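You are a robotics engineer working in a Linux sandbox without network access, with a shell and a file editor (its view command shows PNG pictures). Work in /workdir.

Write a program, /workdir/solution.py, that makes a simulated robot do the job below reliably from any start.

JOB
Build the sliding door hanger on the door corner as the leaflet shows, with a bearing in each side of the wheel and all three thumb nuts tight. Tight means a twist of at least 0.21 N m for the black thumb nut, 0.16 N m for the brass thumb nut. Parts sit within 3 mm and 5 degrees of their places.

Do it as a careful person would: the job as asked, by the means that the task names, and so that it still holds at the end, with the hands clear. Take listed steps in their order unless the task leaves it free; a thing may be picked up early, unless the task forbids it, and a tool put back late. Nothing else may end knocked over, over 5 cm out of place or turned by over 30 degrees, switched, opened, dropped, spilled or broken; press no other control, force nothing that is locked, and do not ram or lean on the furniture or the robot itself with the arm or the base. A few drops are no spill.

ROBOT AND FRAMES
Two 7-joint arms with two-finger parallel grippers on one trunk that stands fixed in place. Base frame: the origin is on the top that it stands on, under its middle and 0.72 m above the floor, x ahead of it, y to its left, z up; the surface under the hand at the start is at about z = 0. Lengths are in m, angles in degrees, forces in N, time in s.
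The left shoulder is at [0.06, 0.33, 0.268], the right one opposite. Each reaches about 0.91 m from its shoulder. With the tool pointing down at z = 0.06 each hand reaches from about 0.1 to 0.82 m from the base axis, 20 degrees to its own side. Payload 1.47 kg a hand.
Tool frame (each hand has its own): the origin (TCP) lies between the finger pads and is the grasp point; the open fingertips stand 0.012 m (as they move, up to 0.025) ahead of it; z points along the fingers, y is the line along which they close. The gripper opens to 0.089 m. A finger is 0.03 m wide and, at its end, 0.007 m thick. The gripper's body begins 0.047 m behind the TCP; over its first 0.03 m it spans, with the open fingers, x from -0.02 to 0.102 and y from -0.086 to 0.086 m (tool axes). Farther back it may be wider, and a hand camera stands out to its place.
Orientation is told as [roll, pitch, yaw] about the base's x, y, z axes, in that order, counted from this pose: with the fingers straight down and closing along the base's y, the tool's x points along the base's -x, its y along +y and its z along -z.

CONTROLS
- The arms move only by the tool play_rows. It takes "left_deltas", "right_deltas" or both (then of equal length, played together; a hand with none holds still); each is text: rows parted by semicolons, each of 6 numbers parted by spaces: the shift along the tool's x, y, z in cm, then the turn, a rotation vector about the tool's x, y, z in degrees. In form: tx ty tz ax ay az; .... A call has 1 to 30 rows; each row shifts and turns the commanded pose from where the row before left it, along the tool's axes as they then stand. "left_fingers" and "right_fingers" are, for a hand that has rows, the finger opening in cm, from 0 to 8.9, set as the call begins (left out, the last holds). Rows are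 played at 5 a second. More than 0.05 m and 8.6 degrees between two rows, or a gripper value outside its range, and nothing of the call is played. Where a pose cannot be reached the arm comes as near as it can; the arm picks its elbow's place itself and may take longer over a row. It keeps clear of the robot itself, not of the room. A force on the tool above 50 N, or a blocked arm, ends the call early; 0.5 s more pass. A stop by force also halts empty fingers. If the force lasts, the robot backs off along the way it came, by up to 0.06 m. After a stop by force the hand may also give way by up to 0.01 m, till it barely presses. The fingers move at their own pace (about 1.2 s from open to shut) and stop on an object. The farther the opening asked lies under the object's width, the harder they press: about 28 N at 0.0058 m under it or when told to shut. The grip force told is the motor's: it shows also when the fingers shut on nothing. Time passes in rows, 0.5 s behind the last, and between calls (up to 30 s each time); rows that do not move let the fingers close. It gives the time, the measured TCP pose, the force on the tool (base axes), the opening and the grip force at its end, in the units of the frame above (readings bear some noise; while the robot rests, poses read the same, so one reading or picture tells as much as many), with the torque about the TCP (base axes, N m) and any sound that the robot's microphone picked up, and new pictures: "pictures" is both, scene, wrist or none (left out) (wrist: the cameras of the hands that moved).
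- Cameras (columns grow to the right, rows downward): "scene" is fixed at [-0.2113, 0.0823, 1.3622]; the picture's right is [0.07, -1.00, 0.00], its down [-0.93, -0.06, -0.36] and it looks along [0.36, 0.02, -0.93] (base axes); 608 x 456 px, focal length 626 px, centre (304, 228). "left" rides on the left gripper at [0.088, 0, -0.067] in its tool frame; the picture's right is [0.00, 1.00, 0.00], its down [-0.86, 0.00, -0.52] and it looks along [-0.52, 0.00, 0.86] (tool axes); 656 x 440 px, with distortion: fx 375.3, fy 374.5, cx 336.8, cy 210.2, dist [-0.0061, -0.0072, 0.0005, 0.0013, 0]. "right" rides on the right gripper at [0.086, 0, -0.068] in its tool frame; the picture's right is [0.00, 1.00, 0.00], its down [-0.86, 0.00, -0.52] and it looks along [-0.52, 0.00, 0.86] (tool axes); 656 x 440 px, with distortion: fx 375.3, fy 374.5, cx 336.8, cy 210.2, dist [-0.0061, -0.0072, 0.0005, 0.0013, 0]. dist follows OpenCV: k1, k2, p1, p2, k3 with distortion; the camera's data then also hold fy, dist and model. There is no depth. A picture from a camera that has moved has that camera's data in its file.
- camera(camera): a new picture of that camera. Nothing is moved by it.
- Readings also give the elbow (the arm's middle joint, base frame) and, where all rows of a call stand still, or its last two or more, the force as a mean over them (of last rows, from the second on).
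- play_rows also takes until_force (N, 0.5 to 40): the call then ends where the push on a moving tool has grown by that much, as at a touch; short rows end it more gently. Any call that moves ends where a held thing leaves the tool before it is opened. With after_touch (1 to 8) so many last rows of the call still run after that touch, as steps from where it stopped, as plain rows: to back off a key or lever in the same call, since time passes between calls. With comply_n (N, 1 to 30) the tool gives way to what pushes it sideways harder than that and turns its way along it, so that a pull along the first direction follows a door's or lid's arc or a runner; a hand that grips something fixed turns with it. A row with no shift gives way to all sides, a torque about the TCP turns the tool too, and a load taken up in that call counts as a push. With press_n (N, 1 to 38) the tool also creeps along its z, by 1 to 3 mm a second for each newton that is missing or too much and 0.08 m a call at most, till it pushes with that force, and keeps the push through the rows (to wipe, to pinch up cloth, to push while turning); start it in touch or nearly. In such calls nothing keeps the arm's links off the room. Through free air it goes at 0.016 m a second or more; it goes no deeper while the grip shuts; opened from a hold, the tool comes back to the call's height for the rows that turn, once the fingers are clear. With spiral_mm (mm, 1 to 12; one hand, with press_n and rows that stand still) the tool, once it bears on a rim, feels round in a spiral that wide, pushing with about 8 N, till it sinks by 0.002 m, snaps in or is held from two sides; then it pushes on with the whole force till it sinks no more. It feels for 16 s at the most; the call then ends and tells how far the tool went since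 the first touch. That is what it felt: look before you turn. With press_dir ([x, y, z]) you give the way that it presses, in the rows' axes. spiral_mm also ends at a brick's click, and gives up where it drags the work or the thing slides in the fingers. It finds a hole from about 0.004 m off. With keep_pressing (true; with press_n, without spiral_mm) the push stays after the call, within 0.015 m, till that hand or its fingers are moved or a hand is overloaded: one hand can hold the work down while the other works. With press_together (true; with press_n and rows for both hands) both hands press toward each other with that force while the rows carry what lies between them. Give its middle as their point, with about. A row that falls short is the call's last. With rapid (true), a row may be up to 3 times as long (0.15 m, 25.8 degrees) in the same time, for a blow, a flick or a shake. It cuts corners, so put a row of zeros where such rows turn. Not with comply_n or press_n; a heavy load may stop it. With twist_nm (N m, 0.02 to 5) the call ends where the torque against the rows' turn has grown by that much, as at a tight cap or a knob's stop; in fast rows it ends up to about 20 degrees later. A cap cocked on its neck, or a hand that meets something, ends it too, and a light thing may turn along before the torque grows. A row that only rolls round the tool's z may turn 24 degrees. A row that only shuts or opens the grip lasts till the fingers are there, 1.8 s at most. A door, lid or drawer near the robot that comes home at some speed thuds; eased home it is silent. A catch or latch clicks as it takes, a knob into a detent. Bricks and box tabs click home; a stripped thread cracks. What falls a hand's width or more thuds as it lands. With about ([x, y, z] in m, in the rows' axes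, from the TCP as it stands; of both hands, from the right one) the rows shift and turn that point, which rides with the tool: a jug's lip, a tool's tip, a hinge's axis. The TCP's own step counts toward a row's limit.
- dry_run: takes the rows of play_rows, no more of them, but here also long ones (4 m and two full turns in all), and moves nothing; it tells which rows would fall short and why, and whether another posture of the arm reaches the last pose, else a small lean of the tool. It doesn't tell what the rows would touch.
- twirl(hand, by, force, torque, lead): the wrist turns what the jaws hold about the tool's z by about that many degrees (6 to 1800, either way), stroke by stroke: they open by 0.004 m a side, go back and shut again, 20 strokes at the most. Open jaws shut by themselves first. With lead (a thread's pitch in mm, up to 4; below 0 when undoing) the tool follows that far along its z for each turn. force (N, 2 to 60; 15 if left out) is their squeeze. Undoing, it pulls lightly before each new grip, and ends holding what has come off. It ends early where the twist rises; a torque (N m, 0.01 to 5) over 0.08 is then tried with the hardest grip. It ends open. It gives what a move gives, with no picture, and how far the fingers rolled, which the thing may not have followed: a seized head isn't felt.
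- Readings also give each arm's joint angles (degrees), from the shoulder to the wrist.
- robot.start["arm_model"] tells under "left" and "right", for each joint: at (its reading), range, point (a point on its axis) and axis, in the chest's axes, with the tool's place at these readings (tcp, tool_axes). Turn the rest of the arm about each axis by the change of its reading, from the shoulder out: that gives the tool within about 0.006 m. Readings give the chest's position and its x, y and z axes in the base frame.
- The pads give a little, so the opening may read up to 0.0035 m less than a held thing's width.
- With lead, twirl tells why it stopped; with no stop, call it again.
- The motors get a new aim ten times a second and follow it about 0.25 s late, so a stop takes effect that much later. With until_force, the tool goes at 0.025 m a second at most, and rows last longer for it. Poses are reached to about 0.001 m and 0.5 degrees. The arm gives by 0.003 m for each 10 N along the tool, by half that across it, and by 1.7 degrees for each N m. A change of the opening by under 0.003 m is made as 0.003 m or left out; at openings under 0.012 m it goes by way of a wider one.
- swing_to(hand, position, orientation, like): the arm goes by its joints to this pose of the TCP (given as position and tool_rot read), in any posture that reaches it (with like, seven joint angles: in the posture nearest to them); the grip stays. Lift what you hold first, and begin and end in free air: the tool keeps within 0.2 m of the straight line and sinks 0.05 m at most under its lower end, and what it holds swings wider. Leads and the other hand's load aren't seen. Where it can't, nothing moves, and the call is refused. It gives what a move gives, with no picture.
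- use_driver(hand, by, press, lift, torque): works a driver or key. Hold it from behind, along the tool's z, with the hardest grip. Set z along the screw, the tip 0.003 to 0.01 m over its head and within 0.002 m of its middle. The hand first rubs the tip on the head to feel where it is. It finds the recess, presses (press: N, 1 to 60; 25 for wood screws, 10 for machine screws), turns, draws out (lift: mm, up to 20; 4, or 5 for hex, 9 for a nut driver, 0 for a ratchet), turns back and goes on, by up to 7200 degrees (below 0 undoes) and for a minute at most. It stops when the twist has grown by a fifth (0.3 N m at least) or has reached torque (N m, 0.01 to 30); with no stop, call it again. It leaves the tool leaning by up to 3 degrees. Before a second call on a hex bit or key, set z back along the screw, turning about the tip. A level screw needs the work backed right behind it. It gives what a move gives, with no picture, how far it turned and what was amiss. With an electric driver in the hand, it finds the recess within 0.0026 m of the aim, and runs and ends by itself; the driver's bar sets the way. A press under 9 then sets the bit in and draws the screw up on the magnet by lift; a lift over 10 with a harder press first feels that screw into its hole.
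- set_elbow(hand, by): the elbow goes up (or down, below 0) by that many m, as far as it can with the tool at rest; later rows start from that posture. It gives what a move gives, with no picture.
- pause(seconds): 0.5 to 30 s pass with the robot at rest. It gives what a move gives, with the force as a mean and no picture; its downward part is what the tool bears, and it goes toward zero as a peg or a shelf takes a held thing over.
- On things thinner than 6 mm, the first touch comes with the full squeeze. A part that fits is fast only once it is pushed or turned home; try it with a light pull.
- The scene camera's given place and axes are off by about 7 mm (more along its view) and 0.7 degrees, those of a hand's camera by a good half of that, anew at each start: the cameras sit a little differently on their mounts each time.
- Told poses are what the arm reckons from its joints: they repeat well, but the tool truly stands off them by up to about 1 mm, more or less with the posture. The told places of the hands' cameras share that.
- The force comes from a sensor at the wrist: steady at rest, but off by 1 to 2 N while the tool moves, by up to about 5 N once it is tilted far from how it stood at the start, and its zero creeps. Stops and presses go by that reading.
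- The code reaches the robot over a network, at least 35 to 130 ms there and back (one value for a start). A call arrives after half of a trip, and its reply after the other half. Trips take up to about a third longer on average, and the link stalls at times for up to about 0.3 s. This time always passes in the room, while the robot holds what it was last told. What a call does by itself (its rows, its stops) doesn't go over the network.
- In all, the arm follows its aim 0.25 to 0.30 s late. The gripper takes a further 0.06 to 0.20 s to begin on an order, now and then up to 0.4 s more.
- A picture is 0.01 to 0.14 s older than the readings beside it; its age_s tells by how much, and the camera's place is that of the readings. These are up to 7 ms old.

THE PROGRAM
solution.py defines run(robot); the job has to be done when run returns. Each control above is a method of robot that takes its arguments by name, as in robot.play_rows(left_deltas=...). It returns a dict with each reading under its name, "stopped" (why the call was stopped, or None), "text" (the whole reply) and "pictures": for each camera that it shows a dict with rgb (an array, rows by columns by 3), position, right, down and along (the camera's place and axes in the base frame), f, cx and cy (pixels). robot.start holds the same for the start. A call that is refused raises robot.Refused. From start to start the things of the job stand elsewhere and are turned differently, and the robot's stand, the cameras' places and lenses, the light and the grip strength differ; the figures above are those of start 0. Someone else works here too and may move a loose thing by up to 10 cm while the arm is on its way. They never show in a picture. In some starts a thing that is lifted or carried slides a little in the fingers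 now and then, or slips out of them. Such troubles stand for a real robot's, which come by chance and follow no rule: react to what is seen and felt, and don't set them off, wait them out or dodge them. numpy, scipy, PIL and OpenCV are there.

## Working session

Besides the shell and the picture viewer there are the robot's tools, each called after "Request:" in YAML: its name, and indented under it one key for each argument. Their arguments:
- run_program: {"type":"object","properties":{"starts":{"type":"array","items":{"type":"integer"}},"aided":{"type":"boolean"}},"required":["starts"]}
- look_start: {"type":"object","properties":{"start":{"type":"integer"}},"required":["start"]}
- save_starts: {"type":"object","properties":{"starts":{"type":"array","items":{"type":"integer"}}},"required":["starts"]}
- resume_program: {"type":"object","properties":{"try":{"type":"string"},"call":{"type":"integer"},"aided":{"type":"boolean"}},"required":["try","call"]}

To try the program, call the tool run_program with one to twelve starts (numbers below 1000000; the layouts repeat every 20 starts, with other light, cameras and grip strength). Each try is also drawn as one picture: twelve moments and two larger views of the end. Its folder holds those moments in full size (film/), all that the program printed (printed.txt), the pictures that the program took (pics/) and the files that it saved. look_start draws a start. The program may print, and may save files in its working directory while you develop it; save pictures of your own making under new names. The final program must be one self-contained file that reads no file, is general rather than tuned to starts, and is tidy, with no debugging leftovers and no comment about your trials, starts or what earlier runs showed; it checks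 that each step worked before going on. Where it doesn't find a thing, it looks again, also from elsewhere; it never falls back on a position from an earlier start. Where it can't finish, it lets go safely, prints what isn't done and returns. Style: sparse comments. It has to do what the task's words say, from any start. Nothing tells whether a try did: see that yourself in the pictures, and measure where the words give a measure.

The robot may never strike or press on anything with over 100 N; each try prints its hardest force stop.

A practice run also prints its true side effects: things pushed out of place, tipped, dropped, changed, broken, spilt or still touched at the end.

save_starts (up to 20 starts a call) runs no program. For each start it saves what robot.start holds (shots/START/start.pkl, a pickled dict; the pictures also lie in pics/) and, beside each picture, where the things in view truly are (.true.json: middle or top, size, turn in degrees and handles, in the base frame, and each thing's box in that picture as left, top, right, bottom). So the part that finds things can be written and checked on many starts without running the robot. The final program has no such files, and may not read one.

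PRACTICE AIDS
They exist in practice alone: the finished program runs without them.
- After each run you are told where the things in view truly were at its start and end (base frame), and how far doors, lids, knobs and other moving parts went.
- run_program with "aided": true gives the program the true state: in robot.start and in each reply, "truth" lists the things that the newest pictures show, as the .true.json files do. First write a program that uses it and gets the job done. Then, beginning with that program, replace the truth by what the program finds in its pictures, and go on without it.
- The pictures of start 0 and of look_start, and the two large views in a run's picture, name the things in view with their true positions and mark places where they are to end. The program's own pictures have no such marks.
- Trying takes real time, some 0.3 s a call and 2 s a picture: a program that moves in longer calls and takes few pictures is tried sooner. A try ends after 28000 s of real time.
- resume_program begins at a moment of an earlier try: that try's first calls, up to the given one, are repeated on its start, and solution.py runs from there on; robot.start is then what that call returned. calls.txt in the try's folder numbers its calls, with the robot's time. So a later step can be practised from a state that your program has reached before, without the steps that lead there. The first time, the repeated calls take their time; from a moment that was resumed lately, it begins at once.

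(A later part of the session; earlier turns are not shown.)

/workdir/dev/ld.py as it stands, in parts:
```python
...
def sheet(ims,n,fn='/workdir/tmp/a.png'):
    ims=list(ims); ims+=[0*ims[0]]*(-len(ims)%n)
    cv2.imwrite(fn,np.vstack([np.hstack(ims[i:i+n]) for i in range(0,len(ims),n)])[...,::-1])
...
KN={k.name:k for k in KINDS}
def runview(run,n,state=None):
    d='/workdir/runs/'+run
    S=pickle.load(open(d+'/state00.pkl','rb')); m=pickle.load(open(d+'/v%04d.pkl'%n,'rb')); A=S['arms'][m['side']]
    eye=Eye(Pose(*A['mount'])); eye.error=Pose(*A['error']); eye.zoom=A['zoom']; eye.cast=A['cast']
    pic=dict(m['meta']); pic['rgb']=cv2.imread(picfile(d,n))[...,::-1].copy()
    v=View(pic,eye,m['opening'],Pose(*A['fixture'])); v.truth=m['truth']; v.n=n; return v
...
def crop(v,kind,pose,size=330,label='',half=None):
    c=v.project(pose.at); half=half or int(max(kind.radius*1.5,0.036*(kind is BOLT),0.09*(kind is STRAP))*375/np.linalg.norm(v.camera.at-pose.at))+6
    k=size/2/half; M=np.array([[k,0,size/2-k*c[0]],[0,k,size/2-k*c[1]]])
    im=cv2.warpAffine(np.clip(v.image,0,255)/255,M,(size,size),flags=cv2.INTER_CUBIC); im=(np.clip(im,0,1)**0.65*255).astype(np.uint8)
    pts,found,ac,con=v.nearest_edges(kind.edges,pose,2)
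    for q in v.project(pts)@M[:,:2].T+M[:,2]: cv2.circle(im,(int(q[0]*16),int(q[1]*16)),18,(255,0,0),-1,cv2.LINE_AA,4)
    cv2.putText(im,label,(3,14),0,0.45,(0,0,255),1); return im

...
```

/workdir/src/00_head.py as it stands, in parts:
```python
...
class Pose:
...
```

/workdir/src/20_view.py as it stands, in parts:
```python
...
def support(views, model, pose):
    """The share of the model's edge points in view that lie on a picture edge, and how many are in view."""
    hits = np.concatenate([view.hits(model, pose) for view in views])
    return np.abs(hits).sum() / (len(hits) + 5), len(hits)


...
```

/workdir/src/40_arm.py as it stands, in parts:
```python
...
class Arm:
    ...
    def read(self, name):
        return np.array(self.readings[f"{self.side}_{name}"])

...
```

```bash
cd /workdir; cat src/50_job.py
```

```text
# ---- The job


@dataclass(eq=False)
class Step:
    """One part's place on the fixture: heights are those of its underside."""
    kind: Kind
    along: float
    seat: float
    bite: float  # how far above the underside the fingertips hold it
    ledge: float = 0.0  # where the fingertips come to rest
    tight: float = 0.0
    pitch_mm: float = 0.0

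    @property
    def entry(self):
        return BOARD_TOP if self.kind is BOLT else POST_TOP + 0.001 * (self.along < POSTS[1])

    @property
    def yaws(self):
        return range(0, 360, {BOLT: 60, STRAP: 360}.get(self.kind, 15))

    def accepts(self, held):
        """Whether the part can be mounted as it sits in the fingers."""
        centred = abs(held.pose.at[0]) < 0.003 or not self.tight
        return centred and held.pose.axes[2, 2] < 0 and held.pose.tilt < (26 if self.kind is STRAP else 7)

    def pose(self, fixture, underside, yaw=0.0):
        return fixture @ level(0, self.along, underside + self.kind.height / 2, yaw)


STEPS = (Step(BOLT, 0.0, POCKET_FLOOR, 0.030),
         Step(BEARING, 0.0, 0.0195, 0.002),
         Step(WHEEL, 0.0, 0.0205, 0.004),
         Step(BEARING, 0.0, 0.035, 0.003, ledge=WHEEL_TOP),
         Step(SPACER, 0.0, 0.043, 0.002),
         Step(STRAP, 0.0975, DOOR_TOP, 0.001),
         Step(BRASS_WASHER, 0.0, 0.058, -0.0025, ledge=0.058),
         *(Step(BLACK_WASHER, y, 0.058, -0.0025, ledge=0.058) for y in POSTS[1:]),
         *(Step(BLACK_NUT, y, 0.061, 0.004, tight=0.21, pitch_mm=1.25) for y in POSTS[1:]),
         Step(BRASS_NUT, 0.0, 0.061, 0.004, tight=0.16, pitch_mm=1.5))

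# Stations to look from: x, y toward the arm's own side, and the wrist turns taken there.
ROUND = (45, 135, 225, 315)
SURVEY = ((0.32, 0.42, ROUND), (0.34, 0.11, ROUND[::-1]), (0.47, 0.08, (180,)), (0.23, 0.13, (150, 230)))
WIDE_SURVEY = tuple((x, y, (60, 180, 300)) for x, y in ((0.22, 0.58), (0.48, 0.52), (0.50, 0.28), (0.28, 0.28),
                                                        (0.46, 0.04), (0.22, 0.04)))
SLACKS = ((0.014, 0), (0.007, 10), (0.004, 20))  # how much wider than a part the fingers come down, and at what cost
LOOKOUT, LOW_TRAVEL, TRIES = 0.30, 0.105, 24

# Offsets at which a part is tried on its post; the camera is least sure along the tool's x.
PECKS = sorted(((0.0007 * (i + j % 2 / 2), 0.0006 * j, 0.0) for i in range(-6, 6) for j in range(-2, 3)),
               key=lambda offset: np.hypot(offset[0], 2.1 * offset[1]))[:36]


class Unfinished(Exception):
    """The job cannot go on."""


class Job:
    def __init__(self, robot):
        readings = dict(robot.start)
        self.arms = [Arm(robot, side, readings) for side in SHOULDER]
        self.arm = self.fixture = self.leaflet = self.wood = self.held = self.last_place = None
        self.loose, self.missed, self.tried, self.bumps, self.done, self.undone = [], [], [], [], [], []
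        self.at_post, self.searches_left = False, 6

    @property
    def to_fit(self):
        return [step.kind for step in STEPS[len(self.done):]]

    def terrain(self, without=None):
        built = [Part(step.kind, step.pose(self.fixture, step.seat), 1.0) for step in self.done]
        return Terrain(self.fixture, self.leaflet, self.wood, built + [p for p in self.loose if p is not without],
                       self.bumps)

    def body(self, opening):
        """The points of the hand, and of what it holds, that must stay clear of things."""
        points = hand_points(opening, opening)
        return points if self.held is None else np.vstack([points, self.held.pose(self.held.kind.edges[:, :3])])

    def route(self, target, opening):
        """The lowest way across that clears everything."""
        arm, terrain, body = self.arm, self.terrain(), self.body(opening)
        for height in np.arange(LOW_TRAVEL, LOOKOUT + 0.03, 0.02):
            start, end = (arm.eased(pose.shifted(UP * max(0, height - pose.at[2]))) for pose in (arm.pose, target))
            across = arm.arc(start, end)
            swept = [pose for a, b in zip([start] + across, across) for pose in arm.line(a, b, 0.012)]
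            if terrain.headroom(np.vstack([pose(body) for pose in swept]), 0.008) > 0.012:
                break
        return arm.line(arm.pose, start) + across + arm.line(end, target, 0.02)

    def travel(self, target, opening=None):
        self.arm.follow(self.route(target, self.arm.opening if opening is None else opening), opening)

    def park(self):
        """Take the arm aside, into its plain posture."""
        arm = self.arm
        arm.play(self.route(arm.parking, arm.opening) if self.wood is not None else arm.arc(arm.pose, arm.parking))
        arm.swing(arm.parking)

    def engage(self, arm):
        """Park the other arm, so that this one has the table to itself."""
        if self.arm not in (arm, None):
            self.park()
        self.arm = arm

    # -- Looking

    def look_round(self, at, wrists):
        arm, views = self.arm, []
        first = hand_pose(at, wrists[0] + bearing_of(np.array(at) - SHOULDER[arm.side]))
        if self.wood is None:
            arm.rise(min(at[2], LOOKOUT))
            arm.follow(arm.arc(arm.pose, first))
        else:
            self.travel(first, 0.089)
        for wrist in wrists:
            if views:
                arm.roll_to(wrist)
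            views.append(arm.look())
        return views

    def tour(self, stations):
        views = []
        for arm in sorted(self.arms, key=lambda arm: arm is not self.arm):
            self.engage(arm)
            for x, y, wrists in stations:
                views += self.look_round((x, arm.sign * y, LOOKOUT), wrists)
        return views

    def survey(self):
        """Find the fixture, the leaflet and the parts, and calibrate both cameras on the fixture."""
        for arm in self.arms[::-1]:
            arm.swing(arm.from_polar(0.29, arm.sign * 23, 0.32, 0, 0, 90))
        views = self.tour(SURVEY)
        for arm in self.arms:
            arm.learn_mount()
            learn_cast([view for view in views if view.eye is arm.eye])
        if not self.calibrate(views, find_fixture(views)):
            for arm in self.arms:
                arm.eye.error, arm.eye.zoom = level(0, 0, 0), 1.0
            views += self.tour(WIDE_SURVEY)
            if not self.calibrate(views, find_fixture(views)):
                raise Unfinished("the door corner was not found")
        self.leaflet = find_leaflet(views, self.fixture)[0]
        self.take_stock(views)
        for arm in sorted(self.arms, key=lambda arm: arm is not self.arm):
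            self.engage(arm)
            views += self.look_round(self.fixture([0, 0.07, 0.16]), (300, 220, 140, 60))
        self.calibrate(views, self.fixture)
        DEV.survey(self, views)  #D

    def calibrate(self, views, guess):
        fits = []
        for arm in self.arms:
            own = [view for view in views if view.eye is arm.eye]
            fits.append(calibrate(own, guess))
            if support(own, FIXTURE_EDGES, fits[-1])[0] < 0.45:
                return False
        for arm, pose in zip(self.arms, fits):
            arm.fixture = pose
        self.fixture = level(*(fits[0].at + fits[1].at) / 2, (fits[0].yaw + fits[1].yaw) / 2)
        return True

    def is_loose(self, part):
        """False for what is already on the fixture, for its own screws and studs, and for the robot's plinths."""
        spot = self.fixture.inverse()(part.pose.at)
        taken = {step.along for step in self.done} | set(POSTS[1:])
        return (within(spot, BENCH) and all(np.hypot(*(spot[:2] - screw)) > 0.008 for screw in SCREWS)
                and all(np.hypot(spot[0], spot[1] - y) > 0.01 for y in taken)
                and all(np.hypot(*(part.pose.at[:2] - at)) > PLINTH_RADIUS + 0.003 for at in PLINTHS))

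    def take_stock(self, views, near=None, tipped_kind=None):
        """Bring the list of loose parts up to date, near one place or all over the table."""
        for view in views:
            view.mask_fingers(0.003)
            view.mask(leaflet_corners(self.leaflet))
        table = Map() if near is None else Map(near[0] - 0.24, near[0] + 0.24, near[1] - 0.24, near[1] + 0.24)
        found = list(filter(self.is_loose, find_parts(views, table, self.fixture, self.to_fit, tipped_kind)))
        older = [replace(part, score=part.score * (0.9 if np.linalg.norm(part.pose.at - near) < 0.15 else 1.0))
                 for part in self.loose if near is not None]
        self.loose = surest(found + older)
        table = Map()
        spots = np.dstack([table.xy, np.zeros(table.xy.shape[:2])])
        wood = table.blend(views, "wood", TRAY_TOP) > 0.6
        if near is not None:
            seen = (table.blend(views, "any", TRAY_TOP) > 0.9) & (np.linalg.norm(table.xy - near[:2], axis=2) < 0.15)
            wood = np.where(seen, wood, self.wood)
        self.wood = wood & ~within(self.fixture.inverse()(spots), BOARD, 0.03)
        for part in found:
            self.wood &= ~(part.covers(spots, 0.012) & (part.floor < 0.005 and part.kind.colour in ("brass", "red")))
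        DEV.stock(self, found, views, near, tipped_kind)  #D

    def clear_of_leaflet(self, place):
        return np.array([min(place[0], self.fixture.at[0] + 0.18), place[1], 0.0])

    def look_near(self, place):
        arm = min(self.arms, key=lambda arm: np.linalg.norm(place - SHOULDER[arm.side]) - 0.2 * (arm is self.arm))
        self.engage(arm)
        reach, azimuth = arm.polar(hand_pose(self.clear_of_leaflet(place), 0))[:2]
        station = arm.from_polar(np.clip(reach, 0.22, 0.56), np.clip(azimuth, -70, 70), 0.25, 0, 0, 180)
        return self.look_round(station.at, (80, 180, 280))

    def look_slantwise(self, place):
        """Views from all sides, which also show a part that stands on its edge."""
        arm, terrain, views, place = self.arm, self.terrain(), [], self.clear_of_leaflet(place)
        for wrist in range(315, 44, -45):
            pose = hand_pose(place + UP * 0.16, bearing_of(place - SHOULDER[arm.side]) + wrist) @ level(0.07, 0, 0)
            if (arm.may_reach(pose) and terrain.leeway(pose(self.body(0.089))) >= 0.016
                    and arm.reaches(self.route(pose, 0.089))):
                self.travel(pose, 0.089)
                views.append(arm.look())
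        return views

    def known(self, kind, least=CLEAR):
        """The loose parts of this kind, the surest first, but for those that twice proved not to be there."""
        def refuted(part):
            return sum(other.kind is kind and other.covers(part.pose.at, 0.0)
                       and abs(other.pose.axes[:, 2] @ part.pose.axes[:, 2]) > 0.99 for other in self.missed) > 1
        parts = [part for part in self.loose if part.kind is kind and part.score > least and not refuted(part)]
        return sorted(parts, key=lambda part: -part.score)

    def inspect(self, place, kind):
        """Look over a place, and harder if a part of this kind is still missing."""
        views = self.look_near(place)
        self.take_stock(views, place)
        if len(self.known(kind)) < self.to_fit.count(kind):
            self.take_stock(views + self.look_slantwise(place), place, kind)

    def strays(self):
        """Parts yet to be fitted that have fallen onto the fixture."""
        parts = [part for kind in self.to_fit for part in self.known(kind, SURE)]
        return [part for part in parts if within(self.fixture.inverse()(part.pose.at), BOARD)]

    def locate(self, kind):
        """The part to take next: a stray, or else the likeliest of this kind, for which the search widens."""
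        place, self.last_place = self.last_place, None
        if place is not None:
            self.inspect(place, kind)
        for stations in (None, SURVEY, WIDE_SURVEY):
            if stations and self.searches_left and not self.known(kind):
                self.searches_left -= 1
                self.take_stock(self.tour(stations), tipped_kind=kind)
            for part in self.known(kind, DOUBTFUL)[:3]:
                if not self.known(kind):
                    self.inspect(part.pose.at, kind)
        if not self.known(kind, DOUBTFUL):
            raise Unfinished(f"no {kind.name} was found")
        return (self.strays() + self.known(kind, DOUBTFUL))[0]

    def confirm(self, part):
        """Check from close by that the part is there, and where exactly."""
        view = self.arm.look()
        seen = sight(view, part)
        DEV.fit("confirm", view, seen, part)  #D
        lying_bolt = part.kind is BOLT and part.pose.tilt > 20  # its highlights mislead a single view
        if seen.score < (0.27 if lying_bolt else 0.42):
            self.loose.remove(part)
            self.missed.append(part)
            self.last_place = part.pose.at
            raise Setback("it is not where it was seen")
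        if lying_bolt:
            return
        believed, part.pose = part.pose, seen.pose
        if believed.axes[:, 2] @ seen.pose.axes[:, 2] < 0:
            raise Setback("it lies the other way up")

    # -- Picking up and setting down

    def grasps(self, part, step):
        """Cost, arm and grasp for each grasp that fits; roomy, upright and untried ones cost least."""
        kind, terrain, width = part.kind, self.terrain(part), 2 * part.kind.radius
        tilt_mended = 96 if part.pose.axes[2, 2] < -0.3 else 50
        for grasp in square_grasps(part):
            pose = grasp_pose(part, grasp, step.bite)
            arms = [arm for arm in self.arms if arm.may_reach(pose)]
            if not arms:
                continue
            rooms = [(0.06 / min(0.008, leeway) + extra, width + slack) for slack, extra in SLACKS
                     if (leeway := terrain.leeway(pose(hand_points(width + slack, width))))]
            if not rooms:
                continue
            cost, grasp.opening = min(rooms)
            line_of_sight = np.linspace(pose([0.087, 0, -0.1]), part.pose.at + UP * 0.004, 12)[:-1]
            cost += 30 * (terrain.headroom(line_of_sight, 0.004) < 0) + 400000 * grasp.shift ** 2 + abs(grasp.lean)
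            grip = Part(kind, pose.inverse() @ part.pose, 1.0)
            tilt_left = righting(kind, grip.pose.axes[:, 2])[1]
            cost += tilt_left / 2 + 60 * (tilt_left > tilt_mended)
            for arm in arms:
                direct = step.accepts(grip) and any(
                    arm.may_reach(step.pose(self.fixture, step.entry, yaw) @ grip.pose.inverse()) for yaw in step.yaws)
                repeats = sum(other is arm and pose.is_near(tried) for other, tried in self.tried)
                yield cost + self.strain(arm, pose) + 80 * (not direct) + 30 * repeats, arm, grasp

    def choose_grasp(self, part, step):
        options, misses = list(self.grasps(part, step)), dict.fromkeys(self.arms, 0)
        while options and sum(misses.values()) < 80:
            option = min(options, key=lambda option: option[0] + 20 * (misses[option[1]] // 5))
            options.remove(option)
            _, arm, grasp = option
< truncated lines 302-362 >
...     side = -np.sign((arm.read("torque") - free_torque) @ arm.pose.axes[:, 0])
                DEV.log("met", (arm.read("torque") - free_torque) @ arm.pose.axes, side)  #D
                self.bumps.append(arm.pose([0, side * (arm.opening / 2 + 0.007), tip_length(arm.opening)]))
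                raise Setback("the fingers met something on their way down")
            arm.move(arm.pose.shifted(UP * (0.0006 if on_floor else 0.0015)))
        arm.set_fingers(2 * kind.radius - 0.008)
        if not arm.holds(kind):
            raise Setback("the fingers did not close on it")
        self.held = Part(kind, squared(kind, arm.pose.inverse() @ part.pose), part.score)
        surplus = self.known(kind, 0.0)[self.to_fit.count(kind) - 1:]
        self.loose = [other for other in self.loose if other not in surplus]
        arm.follow(arm.lift(arm.pose, part))
        self.check_grip()

    def check_grip(self):
        """Measure how the part now sits between the fingers."""
        arm, kind = self.arm, self.held.kind
        if not arm.holds(kind):
            raise Setback("it slipped from the fingers")
        view = arm.look()
        view.fixture = None
        seen = in_hand(view, self.held)
        DEV.fit("held", view, Part(kind, view.tool @ seen.pose, seen.score), Part(kind, view.tool @ self.held.pose, 0))  #D
        self.held = seen

    @property
    def underside(self):
        return (self.arm.pose @ self.held.pose).at[2] - self.held.kind.height / 2

    def release(self):
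        arm = self.arm
        arm.set_fingers(arm.opening + 0.010)
        self.held = None
        arm.follow(arm.line(arm.pose, arm.pose @ level(0, 0, -0.075), 0.015))

    def resting_poses(self, lean, terrain):
        """Poses in which the leaning hand lowers what it holds onto a free spot, the handiest first."""
        arm, body, open_hand = self.arm, self.body(self.arm.opening), hand_points(0.05, 0.05)
        spots = [spot for spot in terrain.free_spots(0.05)
                 if 0.26 < arm.polar(hand_pose(spot, 0))[0] < 0.48 and arm.from_other_shoulder(level(*spot)) > 0.26]
        spots.sort(key=lambda spot: np.linalg.norm(spot - arm.pose.at))
        poses = []
        for yaw in range(0, 360, 20):
            hand = hand_pose((0, 0, 0), yaw, lean)
            offset = np.r_[hand(self.held.pose.at)[:2], hand(body)[:, 2].min()]
            poses += [hand.shifted(spot - offset) for spot in spots[:160:2]]
        poses = [pose for pose in poses if arm.may_reach(pose) and arm.may_reach(pose @ level(0, 0, -0.14))]

        def cost(pose):
            """A part that stays tipped is taken again from its top, which should point outward and into the open."""
            rest = replace(self.held, pose=pose @ self.held.pose)
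            top = rest.pose.axes[:, 2]
            again = grasp_pose(rest, Grasp(bearing_of(top) + 180, -34), 0.0)
            cramped = rest.pose.tilt > 50 and terrain.headroom(again(open_hand), 0.03) < 0
            outward = (turn("z", arm.polar(pose)[1])[:, 0] @ top) * (lean < 45)
            return self.strain(arm, pose) + 30 * np.linalg.norm(pose.at - arm.pose.at) + 40 * cramped - 20 * outward
        return sorted(poses, key=cost)

    def set_down(self):
        """Stand the held part on a free spot, or let it tip flat there, so that it can be taken squarely."""
        arm, kind, terrain = self.arm, self.held.kind, self.terrain()
        lean, tilt_left = righting(kind, self.held.pose.axes[:, 2])
        body = self.body(arm.opening + 0.01)
        for pose in self.resting_poses(lean, terrain):
            above, way_back = pose.shifted(UP * 0.012), arm.line(pose, pose @ level(0, 0, -0.1))
            if (terrain.leeway(pose.shifted(UP * 0.003)(body)) >= 0.016
                    and arm.reaches(self.route(above, arm.opening) + [pose] + way_back)):
                break
        else:
            raise Unfinished(f"there is no free spot for the {kind.name}")
        self.travel(above)
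        arm.feel(pose.shifted(UP * -0.008), 3)
        rest = arm.pose @ self.held.pose
        self.release()
        self.last_place = rest.at
        if tilt_left < 5 and kind is not STRAP:
            self.last_place = None
            self.loose.append(Part(kind, level(*rest.at[:2], kind.height / 2, rest.yaw), 1.0))

    # -- Building

    def mounting_yaw(self, step):
        """The part's turn at its place that suits the hand best."""
        arm, terrain, options = self.arm, self.terrain(), []
        hand = hand_points(arm.opening + 0.01, arm.opening)
        for yaw in step.yaws:
            pose = step.pose(arm.fixture, step.entry, yaw) @ self.held.pose.inverse()
            if arm.may_reach(pose) and terrain.leeway(pose(hand[hand[:, 2] < -0.03])):
                options.append((abs(wrap(pose.yaw - arm.fixture.yaw - 180)) / 15 + self.strain(arm, pose), yaw))
        if not options:
            raise Setback("the hand cannot bring it to its place this way round")
        return min(options)[1]

    def mount(self, step):
        """Bring the held part onto its post, or into its pocket, and down to its seat."""
        arm, yaw, aside = self.arm, self.mounting_yaw(step), np.zeros(3)

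        def aim(underside, fine=True):
            target = step.pose(arm.fixture, underside, yaw).shifted(aside) @ self.held.pose.inverse()
            return arm.steer(target, self.held.pose([0, 0, -step.kind.height / 2])) if fine else target

        def is_in():
            return self.underside < step.entry - (0.002 if step.tight else 0.003)
        self.travel(aim(step.entry + 0.015, fine=False))
        free_force, self.at_post = arm.read("force"), True
        for number, peck in enumerate(PECKS[:5] if step.kind is BOLT else PECKS):
            if number % 9 == 0:
                arm.rise(aim(step.entry + 0.013).at[2])
                self.check_grip()
                if not step.accepts(self.held):
                    raise Setback("it has turned in the fingers")
            arm.rise(aim(step.entry + 0.003).at[2])
            aside = turn("z", arm.pose.yaw) @ peck
            arm.move(aim(step.entry + 0.003), 0.001)
            for force in (3, 5):
                if not is_in():
                    arm.feel(aim(step.entry - 0.007), force, 0.0008)
                    DEV.log("entry", step.kind.name, number, "under", self.underside - step.entry, "off", (arm.pose.at - aim(0).at)[:2])  #D
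            if not is_in() and (step.kind is BOLT or number % 18 == 17):
                self.feel_for_hole(8, 3, free_force)
                DEV.log("spiral", step.kind.name, "under", self.underside - step.entry, "off", (arm.pose.at - aim(0).at)[:2])  #D
            if is_in():
                break
        else:
            raise Setback("it does not go in")
        self.last_place = step.pose(arm.fixture, 0).at
        if step.tight:
            self.tighten(step)
        else:
            self.lower(step, aim, free_force)
        self.release()

    def feel_for_hole(self, force, width_mm, free_force):
        arm = self.arm
        stopped = arm.play([arm.pose] * 2, press_n=force, spiral_mm=width_mm, press_dir=list(-arm.pose.axes[2]))
        if stopped and "left the tool" in stopped:
            raise Setback(stopped)
        arm.ease(free_force)

    def lower(self, step, aim, free_force):
        arm = self.arm

        def goal():
            fingertips = arm.pose.at[2] - tip_length(arm.opening)
            return max(step.seat, step.ledge - (fingertips - self.underside))

        def is_down():
            return self.underside < goal() + 0.0018
        if self.underside > goal() + 0.014:
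            arm.feel(aim(goal() + 0.01), 5, 0.003)
        for force in (4, 7, 10, 14):
            if self.underside > goal() + 0.0008:
                arm.feel(aim(goal() - 0.001 - 0.0004 * force), force)
            DEV.log("lower", step.kind.name, "short", self.underside - goal(), "off", (arm.pose.at - aim(0).at)[:2])  #D
            if force > 4 and not is_down():
                self.check_grip()
            if force > 4 and not is_down():
                self.feel_for_hole(force + 2, 1.5, free_force)
            if is_down():
                return arm.ease(free_force)
        raise Setback("it sticks above its seat")

    def over_post(self, step, fingertips, yaw):
        post = min(POSTS, key=lambda along: abs(along - step.along))
        return hand_pose(self.arm.fixture([0, post, fingertips + tip_length(2 * step.kind.radius)]), yaw)

    def tighten(self, step):
        """Run the nut down in short bouts, setting the hand back on it between them, until it proves tight."""
        arm, self.held, reserve = self.arm, None, 0.10
        for bout in range(1, 10):
            stopped = arm.command("twirl", hand=arm.side, by=800, lead=step.pitch_mm, torque=0.08)
            DEV.log("twirl", step.kind.name, "off", arm.pose.at - self.over_post(step, step.seat + step.bite, 0).at, stopped)  #D
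            if stopped and "twist" not in stopped:
                raise Setback(stopped)
            if stopped:
                arm.roll_to(230)
            to_go = 0 if stopped else max(0.0, 0.007 - 0.0022 * step.pitch_mm * bout)
            arm.move(self.over_post(step, step.seat + step.bite + to_go, arm.pose.yaw), 0.001)
            if stopped and self.withstands(step.kind, step.tight + reserve):
                return
            reserve = max(0.025, reserve - 0.025 * bool(stopped))
        raise Setback("it does not get tight")

    def withstands(self, kind, torque):
        """Turn the nut on with the hardest grip; tells whether the twist rose to this torque.

        The jaws shut within the same call, so that the twist is counted from nought.
        """
        arm, opening = self.arm, self.arm.opening
        stopped = arm.play([arm.pose @ level(0, 0, 0, 2.5 * max(0, row - 4)) for row in range(30)], 0, twist_nm=torque)
        on_nut = arm.holds(kind)
        DEV.log("twist", kind.name, torque, on_nut, arm.polar(arm.pose)[5], stopped)  #D
        arm.set_fingers(opening)
        return bool(on_nut and stopped and "torque" in stopped)

    def mend(self, step):
        """Press down a part that was left short of its seat, or go on tightening a nut."""
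        arm, kind, self.at_post = self.arm, step.kind, False
        if kind is BOLT:
            return
        opening, height = (2 * kind.radius + 0.014, step.bite + 0.003) if step.tight else (0.014, kind.height - 0.001)
        self.travel(self.over_post(step, POST_TOP + 0.045, 180), opening)
        goal, free_force = self.over_post(step, step.seat + height, 180), arm.read("force")
        for force in (5, 7, 9, 11):
            if arm.pose.at[2] > goal.at[2] + 0.003 and arm.feel(goal, force, 0.002) and force == 7:
                self.feel_for_hole(force, 3, free_force)
        if step.tight:
            arm.set_fingers(2 * kind.radius - 0.008)
            if not arm.holds(kind):
                raise Setback("it is not on its post")
            self.tighten(step)
        self.release()

    def shows(self, view, step):
        expected = step.pose(self.arm.fixture, step.seat)
        seen = on_post(view, step.kind, expected)
        DEV.fit("seated", view, seen, Part(step.kind, expected, 0))  #D
        return abs(seen.pose.at[2] - expected.at[2]) < 0.0025 and seen.score > (0.3 if step.seat > DOOR_TOP else 0.42)

    def is_seated(self, step):
        """Look whether the part sits at its place, from other sides too if need be, and whether the axle stands."""
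        arm, axle_stands = self.arm, step not in STEPS[1:5]
        for side in (None, 180, 240, 130):
            if side:
                self.travel(hand_pose(arm.fixture([0, step.along, 0.135]), side), 0.06)
            view = arm.look()
            axle_stands = (axle_stands or stands_upright(view, STEPS[0].pose(arm.fixture, POCKET_FLOOR))
                           or self.shows(view, self.done[-1]))
            if axle_stands and self.shows(view, step):
                return True
        if not axle_stands:
            self.done, self.undone, self.last_place = [], self.done, self.fixture.at
            raise Setback("the axle bolt has been knocked over")
        return False

    def back_off(self):
        """Lift clear after a setback, and put down whatever is still held."""
        arm = self.arm
        if self.held is not None and not arm.holds(self.held.kind):
            self.last_place, self.held = arm.pose.at * [1, 1, 0], None
            self.at_post = np.linalg.norm(self.last_place - self.fixture([0, STEPS[len(self.done)].along, 0])) < 0.05
        if self.held is None and arm.read("finger_force") > 8 and arm.opening > 0.003:
            arm.set_fingers(arm.opening + 0.012)
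        with suppress(Setback):
            arm.rise(0.135)
        if self.held is not None:
            self.set_down()
            self.at_post = False
        if arm.is_contorted:
            self.park()

    def attempt(self, step):
        """One try at a step; a part that cannot go on as it is held is set down by the next try."""
        self.back_off()
        if self.at_post:
            self.mend(step)
        else:
            part = self.locate(step.kind)
            self.pick(part, next(later for later in STEPS[len(self.done):] if later.kind is part.kind))
            if part.kind is not step.kind or not step.accepts(self.held):
                return
            self.mount(step)
        if not self.is_seated(step):
            raise Setback("it is not seen at its place")
        self.done.append(step)
        self.loose = [part for part in self.loose if part.kind in self.to_fit]
        self.last_place, self.tried, self.at_post = None, [], len(self.done) < len(self.undone)
        DEV.done(self, step)  #D

    def assemble(self):
        tries = dict.fromkeys(STEPS, 0)
        while len(self.done) < len(STEPS):
            step = STEPS[len(self.done)]
            tries[step] += 1
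            if tries[step] > TRIES:
                raise Unfinished(f"the {step.kind.name} could not be fitted")
            try:
                self.attempt(step)
            except Setback as setback:
                print(f"{step.kind.name}: {setback}")
                DEV.log("SETBACK", step.kind.name, setback)  #D

    def withdraw(self):
        """Leave both hands empty and clear of the work."""
        try:
            if self.wood is not None:
                self.back_off()
                self.travel(self.arm.parking, 0.089)
        except (Setback, Unfinished) as trouble:
            print(f"The hand could not be parked: {trouble}")

    def build(self):
        try:
            self.survey()
            self.assemble()
            print("The hanger is built and its three thumb nuts are tight.")
        except (Setback, Unfinished) as trouble:
            print(f"Stopped: {trouble}. Not fitted: {', '.join(kind.name for kind in self.to_fit)}.")
        self.withdraw()


def run(robot):
    robot = DEV.wrap(robot)  #D
    Job(robot).build()
```

```bash
cd /workdir; grep -n -E "^(20[5-9]|21[0-9]|22[0-9]|23[0-9]|24[0-3]) " runs/042_start278/log.txt | grep -v "dry_run" | cut -c1-210; cat tmp/c2.py
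```

```text
205:205 364  cmd r play_rows {'right_deltas': 22} [0.3891 -0.5598 0.2515] [0.3, 0.1, 145.1] F [-0.3, 0.3, 0.6] o 0.0496 0.0000 j [-23, -14, -11, 128, -3, 66, 3]  
206:206 365  cmd r swing_to {'position': 1, 'orientation': 1, 'like': 1} [0.3881 -0.5602 0.2502] [-0.1, -0.1, 145.2] F [-0.2, 0.5, 0.6] o 0.0496 0.1000 j [-34, -14, -1, 128, 0, 66, 0]  
207:207 365 dry left [0.3107 0.1531 0.1041] [0.0000 0.0000 180.2] every row is in reach
208:207 365 grasp brass washer [0.3107 0.1531 0.0252] left 145 0 0.0000 0.0437 cost 11.5 [0, 0]
209:208 370  cmd l play_rows {'left_deltas': 16, 'left_fingers': 4.37} [0.3103 0.1541 0.1356] [0.0, -0.1, 144.9] F [-0.1, -0.2, -0.1] o 0.0437 0.0000 j [7, -28, 28, 156, 17, 50, -13]  
210:209 370 confirm brass washer v209 score 0.69 moved [-0.2, -0.3, -0.1] tilt 0.0 
211:210 371  cmd l play_rows {'left_deltas': 3} [0.3108 0.1519 0.0766] [0.0, -0.2, 144.9] F [-0.3, 0.3, 0.2] o 0.0437 0.1000 j [6, -17, 32, 160, 15, 35, -11]  
212:211 371 confirm brass washer v211 score 0.73 moved [-0.1, 0.2, -0.2] tilt 0.0 
213:212 373  cmd l play_rows {'left_deltas': 6} [0.3106 0.1534 0.0573] [-0.2, 0.3, 145.4] F [0.1, -0.1, 0.5] o 0.0437 0.1000 j [5, -13, 33, 162, 14, 30, -9]  
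214:213 375  cmd l play_rows {'left_deltas': 8, 'until_force': 4} [0.3101 0.1520 0.0457] [-0.2, 0.2, 144.8] F [-0.3, -0.4, 0.4] o 0.0437 0.1000 j [4, -10, 34, 162, 12, 26, -8]  
215:214 378  cmd l play_rows {'left_deltas': 2, 'left_fingers': 2.17} [0.3101 0.1520 0.0458] [-0.2, 0.2, 144.8] F [-0.4, -0.5, 0.6] o 0.0300 27.1 j [4, -10, 34, 162, 12, 26, -8]  
216:215 380  cmd l play_rows {'left_deltas': 8} [0.3102 0.1520 0.1041] [-0.2, 0.2, 144.9] F [-0.1, -0.2, -0.2] o 0.0300 27.3 j [8, -22, 30, 159, 16, 42, -12]  
217:216 380 held brass washer v216 score 0.68 moved [-0.3, -0.1, -0.0] tilt 0.2 
218:217 384  cmd l play_rows {'left_deltas': 14} [0.3502 -0.2227 0.1129] [0.0, 0.2, 175.0] F [-0.1, -0.3, -0.2] o 0.0300 27.5 j [37, 42, 34, 84, -25, 62, 72]  
219:218 384 held brass washer v218 score 0.81 moved [-0.2, -0.1, -0.0] tilt 0.0 
220:219 387  cmd l play_rows {'left_deltas': 15} [0.3503 -0.2230 0.0988] [0.0, 0.2, 175.0] F [-0.2, -0.1, 0.0] o 0.0300 27.0 j [37, 43, 34, 85, -26, 60, 72]  
221:220 390  cmd l play_rows {'left_deltas': 12, 'until_force': 3} [0.3506 -0.2229 0.0895] [0.0, 0.2, 175.0] F [-0.1, -0.9, 0.4] o 0.0300 27.3 j [38, 43, 34, 85, -26, 59, 72]  
222:220 390 entry brass washer 0 under -0.0070 off [-0.0003 0.0002]
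223:221 393  cmd l play_rows {'left_deltas': 10, 'until_force': 4} [0.3502 -0.2236 0.0824] [0.0, 0.2, 175.0] F [-0.4, -0.9, 3.4] o 0.0300 27.0 j [38, 44, 33, 86, -27, 58, 72]  
224:221 393 lower brass washer short -0.0005 off [-0.0007 -0.0005]
225:222 394  cmd l play_rows {'left_deltas': 2} [0.3502 -0.2237 0.0823] [-0.1, 0.2, 175.0] F [-0.2, 0.2, 2.9] o 0.0300 27.6 j [38, 44, 33, 85, -27, 59, 72]  
226:223 395  cmd l play_rows {'left_deltas': 2} [0.3500 -0.2229 0.0831] [0.0, 0.2, 175.0] F [-0.3, -0.8, 0.9] o 0.0300 27.4 j [38, 44, 33, 86, -26, 58, 72]  
227:224 396  cmd l play_rows {'left_deltas': 2, 'left_fingers': 4.0} [0.3500 -0.2229 0.0831] [0.0, 0.2, 175.0] F [0.1, 0.1, 0.5] o 0.0395 0.1000 j [38, 44, 33, 86, -26, 58, 72]  
228:225 398  cmd l play_rows {'left_deltas': 7} [0.3494 -0.2226 0.1578] [0.0, 0.2, 175.0] F [0.0, -0.2, 0.0] o 0.0395 0.1000 j [37, 38, 35, 82, -23, 67, 70]  
229:226 398 seated brass washer v226 score 0.62 moved [-0.2, -0.3, 3.0] tilt 0.0 
230:227 400  cmd l play_rows {'left_deltas': 4, 'left_fingers': 6.0} [0.3504 -0.2232 0.1350] [0.2, -0.2, -180.0] F [-0.1, 0.1, 0.3] o 0.0596 0.0000 j [38, 40, 33, 83, -23, 64, 75]  
231:228 400 seated brass washer v228 score 0.66 moved [0.1, -0.7, 3.1] tilt 0.0 
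232:229 404  cmd l play_rows {'left_deltas': 12, 'left_fingers': 6.0} [0.3506 -0.2231 0.1353] [0.1, 0.1, -120.0] F [-0.1, 0.1, 0.3] o 0.0596 0.1000 j [45, 37, 23, 83, -15, 63, 131]  
233:230 404 seated brass washer v230 score 0.70 moved [-0.3, 0.2, 3.4] tilt 0.0 
234:231 408  cmd l play_rows {'left_deltas': 18, 'left_fingers': 6.0} [0.3506 -0.2233 0.1355] [-0.1, 0.1, 130.2] F [-0.1, 0.2, 0.1] o 0.0596 0.1000 j [32, 43, 44, 82, -31, 67, 30]  
235:232 408 seated brass washer v232 score 0.65 moved [-0.3, -0.7, 3.0] tilt 0.0 
236:232 408 PRINT brass washer: it is not seen at its place
237:232 408 SETBACK brass washer it is not seen at its place
238:233 412  cmd l play_rows {'left_deltas': 10, 'left_fingers': 1.4000000000000001} [0.3502 -0.2228 0.1430] [-0.1, 0.0, 179.7] F [-0.1, 0.1, 0.0] o 0.0137 0.0000 j [38, 39, 34, 82, -23, 66, 75]  
239:234 418  cmd l play_rows {'left_deltas': 30, 'until_force': 5} [0.3504 -0.2228 0.0863] [0.0, 0.0, -179.8] F [-0.2, -0.2, 0.8] o 0.0137 0.1000 j [39, 43, 32, 85, -25, 59, 77]  
240:235 420  cmd l play_rows {'left_deltas': 2, 'left_fingers': 2.37} [0.3504 -0.2227 0.0863] [0.0, 0.0, -179.8] F [-0.2, 0.0, 0.4] o 0.0235 0.0000 j [39, 43, 32, 86, -25, 59, 77]  
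241:236 422  cmd l play_rows {'left_deltas': 7} [0.3500 -0.2227 0.1608] [0.0, 0.0, -179.8] F [-0.5, -0.1, 0.0] o 0.0235 0.0000 j [37, 38, 35, 81, -23, 68, 75]  
242:237 422 seated brass washer v237 score 0.63 moved [-0.1, -1.4, 3.1] tilt 0.0 
243:238 424  cmd l play_rows {'left_deltas': 4, 'left_fingers': 6.0} [0.3503 -0.2230 0.1353] [0.0, 0.0, -179.8] F [-0.3, -0.2, -0.1] o 0.0596 0.0000 j [37, 40, 34, 83, -24, 65, 76]  
244:239 424 seated brass washer v239 score 0.64 moved [-0.0, -1.2, 3.6] tilt 0.0 
245:240 427  cmd l play_rows {'left_deltas': 11, 'left_fingers': 6.0} [0.3504 -0.2233 0.1352] [-0.2, -0.2, -120.2] F [-0.5, -0.1, 0.4] o 0.0596 0.1000 j [45, 37, 23, 83, -15, 63, 130]  
246:241 427 seated brass washer v241 score 0.73 moved [0.1, -0.6, 3.5] tilt 0.0 
247:242 432  cmd l play_rows {'left_deltas': 18, 'left_fingers': 6.0} [0.3499 -0.2229 0.1355] [0.0, 0.2, 130.0] F [-0.6, -0.3, 0.1] o 0.0596 0.0000 j [32, 43, 43, 83, -31, 66, 30]  
248:243 432 seated brass washer v243 score 0.67 moved [-0.4, -1.5, 2.6] tilt 0.0 
249:243 432 PRINT brass washer: it is not seen at its place
250:243 432 SETBACK brass washer it is not seen at its place
exec(open('/workdir/dev/ld.py').read())
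ims=[]
for a in sys.argv[1:]:
    run,n=a.split(':'); n=int(n); v=runview(run,n); tag,nm,s,o=pickle.load(open('/workdir/runs/%s/f%04d.pkl'%(run,n),'rb')); k=KN[nm]; o=Pose(*o)
    new=sight(v,Part(k,o,1))
    ims+=[crop(v,k,o,260,'%s old %.2f'%(a[-7:],support([v],k.edges,o)[0])),crop(v,k,new.pose,260,'new %.2f'%new.score)]
sheet(ims,6)
```

```bash
cd /workdir; grep -h "seated" runs/04[02]_*/log.txt | awk '{k=$4" "$5; if ($5 ~ /^v[0-9]/) k=$4; if ($5=="thumb") k=$4" nut"; print k, $(NF-2), $(NF-7)}' | tr -d ']' | sort | awk '{n=NF; key=$1; if(n>3) key=$1" "$2; a[key]=a[key]" "$(n-1)} END{for(k in a) print k":", a[k]}'; grep -n "def on_post" -A32 src/30_find.py
```

```text
spacer:  -0.1 -0.2 -0.3 -0.3 -0.4 -0.5 -0.5 -0.5 -0.6 -0.6 -0.7 -0.7 -0.8 0.1 0.1 0.1 0.1 0.2 0.3 0.3 0.4 0.5 0.6 0.8 1.5 1.6 1.7 1.8 2.0 2.1
brass washer:  -0.0 -0.0 0.0 0.1 0.2 0.2 0.3 0.4 0.5 0.5 0.5 0.6 0.8 0.8 0.9 0.9 0.9 1.0 1.2 1.3 1.4 2.6 3.0 3.0 3.1 3.1 3.4 3.5 3.6
axle bolt:  -0.6 -0.7 -0.8 -0.9 -1.0 -1.0 -1.1 -1.1 -1.2 -1.2 -1.3 -1.3 -1.3 -1.4 -1.4 -1.4 -1.5 -1.5 -1.6 -1.7 -1.8 -2.1 0.2 0.3 0.4 0.5 0.9 0.9 0.9 1.5
wheel:  -0.2 -0.2 -0.2 -0.2 -0.3 -0.6 -0.7 -0.7 -0.8 -0.8 -0.8 -0.8 -0.8 -0.9 -0.9 -0.9 -1.0 -1.0 -1.1 -1.2 -1.2 -1.3
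brass nut:  0.2 0.4 0.5 0.5 0.5 0.6 0.7 1.0 1.0 1.1 1.1 1.2 1.3 1.4 1.4 1.4 1.4 1.5 1.6 2.1
black nut:  -0.0 -0.1 -0.1 -0.2 -0.2 -0.2 -0.3 -0.3 -0.3 -0.4 -0.4 -0.5 -0.5 -0.5 -0.5 -0.5 -0.6 -0.6 -0.7 -0.7 -0.7 -0.7 -0.8 -0.9 -0.9 -0.9 -0.9 -0.9 -1.0 -1.0 -1.0 -1.1 0.0 0.0 0.1 0.1 0.1 0.5 0.6 0.6 0.7
strap:  -0.1 -0.2 -0.3 -0.4 -0.4 -0.4 -0.4 -0.4 -0.5 -0.7 -0.8 -1.1 -2.0 -2.4 -2.5 -2.9 0.1 0.1 0.2 0.2 0.2 0.2 0.2 0.3 0.3 0.3 0.4 0.6 0.7 0.8
bearing:  -0.0 -0.2 -0.3 0.1 0.1 0.1 0.2 0.2 0.2 0.2 0.2 0.3 0.3 0.3 0.4 0.4 0.4 0.4 0.4 0.4 0.4 0.4 0.5 0.5 0.6 0.6 0.6 0.6 0.6 0.7 0.7 0.7 0.7 0.7 0.7 0.7 0.8 0.8 0.8 0.8 1.0 1.1 1.1 1.3
black washer:  -0.0 -0.0 -0.0 -0.1 -0.1 -0.1 -0.1 -0.2 -0.2 -0.3 -0.3 -0.5 -0.5 -0.7 -0.7 -0.8 -0.8 -0.9 -1.1 -1.5 0.1 0.1 0.1 0.3 0.3 0.4 0.4 0.4 0.5 0.5 0.6 0.6 0.6 0.8 0.9 1.0 1.0 1.1 1.2 1.3 1.4 1.8
269:def on_post(view, kind, expected):
270-    """The part at its place, scored by its outer rims alone, since the post would pass for its bore."""
271-    pose, rims = fit([view], kind.edges, expected, [0.0005, 0.0005, 0.002, 0, 0, 0], (5, 3, 2, 1.5)), kind.edges
272-    if kind not in (BOLT, STRAP):
273-        rims = rims[np.hypot(rims[:, 0], rims[:, 1]) > 0.7 * kind.radius]
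274-    face = pose(ring(0.0092 if kind is BEARING else 0.0075, kind.height / 2)[:, :3])
275-    red = view.sample(view.colour("red"), view.project(face)).mean() / 255
276-    coloured = {BEARING: red > 0.3, SPACER: red < 0.05}.get(kind, True)  # the spacer hides the bearing's red seal
277-    return Part(kind, pose, coloured * support([view], rims, pose)[0])
278-
279-
280-def stands_upright(view, bolt):
281-    """Whether the upper end of the axle bolt shows where it belongs."""
282-    shank = BOLT.edges[BOLT.edges[:, 2] > 0.012]
283-    return support([view], shank, fit([view], shank, bolt, [0.0005] * 3 + [0] * 3, (3, 2, 1.5)))[0] > 0.36
284-
285-
286-def find_strap(views, table):
287-    parts = []
288-    for floor in (REST_TOP, DOOR_TOP):
289-        middle = table.find_bars(table.blend(views, "black", floor + 0.003), (0.02, 0.1225), 0.012, range(0, 180, 3))[0]
290-        near = best_views(views, middle.at + UP * floor, 6)
291-        for flip in (0, 180) if near else ():
292-            pose = middle @ level(0, 0, floor + STRAP.height / 2, flip)
293-            part = settle(near, STRAP, pose, [0.005, 0.005, 0.005, 0.05, 0.05, 0.1], (9, 7, 5, 3, 2, 1.5))
294-            middle_hole = support(near, STRAP.edges[-32:-16], part.pose)[0]
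295-            parts.append(weighed(near, Part(STRAP, part.pose, part.score * (0.8 + 0.2 * middle_hole))))
296-    return sorted(parts, key=lambda part: -part.score)[:1]
297-
298-
299-def find_parts(views, table, fixture, wanted, tipped_kind=None):
300-    """All that looks like a part of the wanted kinds, the surest first; one kind may also be sought tipped over."""
301-    parts = find_strap(views, table) if STRAP in wanted else []
```

```bash
cd /workdir; cat > tmp/c3.py <<'EOF'
exec(open('/workdir/dev/ld.py').read())
ims=[]
for a in sys.argv[1:]:
    run,n=a.split(':'); n=int(n); v=runview(run,n); tag,nm,s,o=pickle.load(open('/workdir/runs/%s/f%04d.pkl'%(run,n),'rb')); k=KN[nm]; o=Pose(*o); s=Pose(*s)
    ims+=[crop(v,k,o,390,'%s exp %.2f'%(a[-7:],support([v],k.edges,o)[0])),crop(v,k,s,390,'seen %.2f'%support([v],k.edges,s)[0])]
sheet(ims,4)
EOF
python tmp/c3.py 042_start278:226 042_start278:228 042_start278:230 042_start278:232 042_start278:204 042_start278:185; grep -n "def crop" -A16 dev/ld.py; grep -n "def fit" -A42 src/20_view.py; grep -n "BRASS_WASHER =" -B3 -A3 src/10_shapes.py
```

```text
59:def crop(v,kind,pose,size=330,label='',half=None):
60-    c=v.project(pose.at); half=half or int(max(kind.radius*1.5,0.036*(kind is BOLT),0.09*(kind is STRAP))*375/np.linalg.norm(v.camera.at-pose.at))+6
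61-    k=size/2/half; M=np.array([[k,0,size/2-k*c[0]],[0,k,size/2-k*c[1]]])
62-    im=cv2.warpAffine(np.clip(v.image,0,255)/255,M,(size,size),flags=cv2.INTER_CUBIC); im=(np.clip(im,0,1)**0.65*255).astype(np.uint8)
63-    pts,found,ac,con=v.nearest_edges(kind.edges,pose,2)
64-    for q in v.project(pts)@M[:,:2].T+M[:,2]: cv2.circle(im,(int(q[0]*16),int(q[1]*16)),18,(255,0,0),-1,cv2.LINE_AA,4)
65-    cv2.putText(im,label,(3,14),0,0.45,(0,0,255),1); return im
66-
67-def picfile(d,n):
68-    import os
69-    num=lambda f:int(os.path.basename(f).lstrip('v').split('_')[0].split('.')[0])
70-    P=sorted([f for f in glob.glob(d+'/pics/*.png') if num(f)>0],key=num); V=sorted(map(num,glob.glob(d+'/v*.pkl')))
71-    return P[V.index(n)+2]
147:def fit(views, model, pose, slack, reaches=(4, 2.5, 1.5, 1.5), frame=np.eye(3), eye_slack=None):
148-    """Move the model onto the picture edges; slack is the play along (m) and about (rad) the frame's axes."""
149-    slack = np.r_[slack, np.zeros(7) if eye_slack is None else eye_slack]
150-    moved = np.zeros(13)
151-    for reach in reaches:
152-        rows, misses, weights = [], [], []
153-        for view in views:
154-            points, found, across, contrast = view.nearest_edges(model, pose, reach)
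155-            camera = view.camera
156-            q = camera.inverse()(points)
157-            pull = across * view.lens.diagonal()[:2] / q[:, 2:]
158-            pull = np.c_[pull, -(pull * q[:, :2]).sum(1) / q[:, 2]]
159-            world = pull @ camera.axes.T
160-            rows.append(np.c_[world @ frame, np.cross(points - pose.at, world) @ frame,
161-                              -pull, -np.cross(q, pull), -pull[:, 2] * q[:, 2]] * slack)
162-            misses.append(((found - view.project(points)) * across).sum(1))
163-            weights.append(np.clip((contrast - 0.02) / 0.08, 0, 1))
164-        rows, misses, weights = np.vstack(rows), np.concatenate(misses), np.concatenate(weights)
165-        step = np.zeros(13)
166-        for spread in (1.0, 0.6, 0.35, 0.25, 0.25):
167-            trust = weights / (1 + ((misses - rows @ step) / (spread * reach)) ** 2) / 0.6 ** 2
168-            step = np.linalg.solve(rows.T * trust @ rows + np.eye(13), rows.T @ (trust * misses) - moved)
169-        moved += step
170-        step = step * slack
171-        pose = Pose(pose.at + frame @ step[:3], spin(frame @ step[3:6]) @ pose.axes)
172-        if eye_slack is not None:
173-            views[0].eye.error = views[0].eye.error @ Pose(step[6:9], spin(step[9:12]))
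174-            views[0].eye.zoom *= 1 + step[12]
175-    return pose
176-
177-
178-def support(views, model, pose):
179-    """The share of the model's edge points in view that lie on a picture edge, and how many are in view."""
180-    hits = np.concatenate([view.hits(model, pose) for view in views])
181-    return np.abs(hits).sum() / (len(hits) + 5), len(hits)
182-
183-
184-def roundness(views, model, pose):
185-    """How evenly the matched edges run in all directions: 1 for a circle, 0 for a straight line."""
186-    hits = [view.hits(model, pose) for view in views]
187-    return 1 - sum(abs(own.sum()) for own in hits) / (np.abs(np.concatenate(hits)).sum() + 1e-6)
188-
189-
115-WHEEL = disc("wheel", "black", 0.029, 0.022, 0.0205, (0.0286, 0.0142))
116-SPACER = disc("spacer", "steel", 0.009, 0.010, 0.009, (0.0086, 0.0056))
117-STRAP = Kind("strap", "black", 0.020, 0.005, 0.005, strap_edges(), (REST_TOP, 0.0))
118:BLACK_WASHER, BRASS_WASHER = washer("black", 0.01285, 0.0046), washer("brass", 0.01485, 0.0056)
119-NUTS = BLACK_NUT, BRASS_NUT = thumb_nut("black", 0.014, 0.0045, 0.0087), thumb_nut("brass", 0.016, 0.0055, 0.0105)
120-KINDS = (BOLT, BEARING, WHEEL, SPACER, STRAP, BLACK_WASHER, BRASS_WASHER, BLACK_NUT, BRASS_NUT)
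121-FIXTURE_EDGES = fixture_edges()
```

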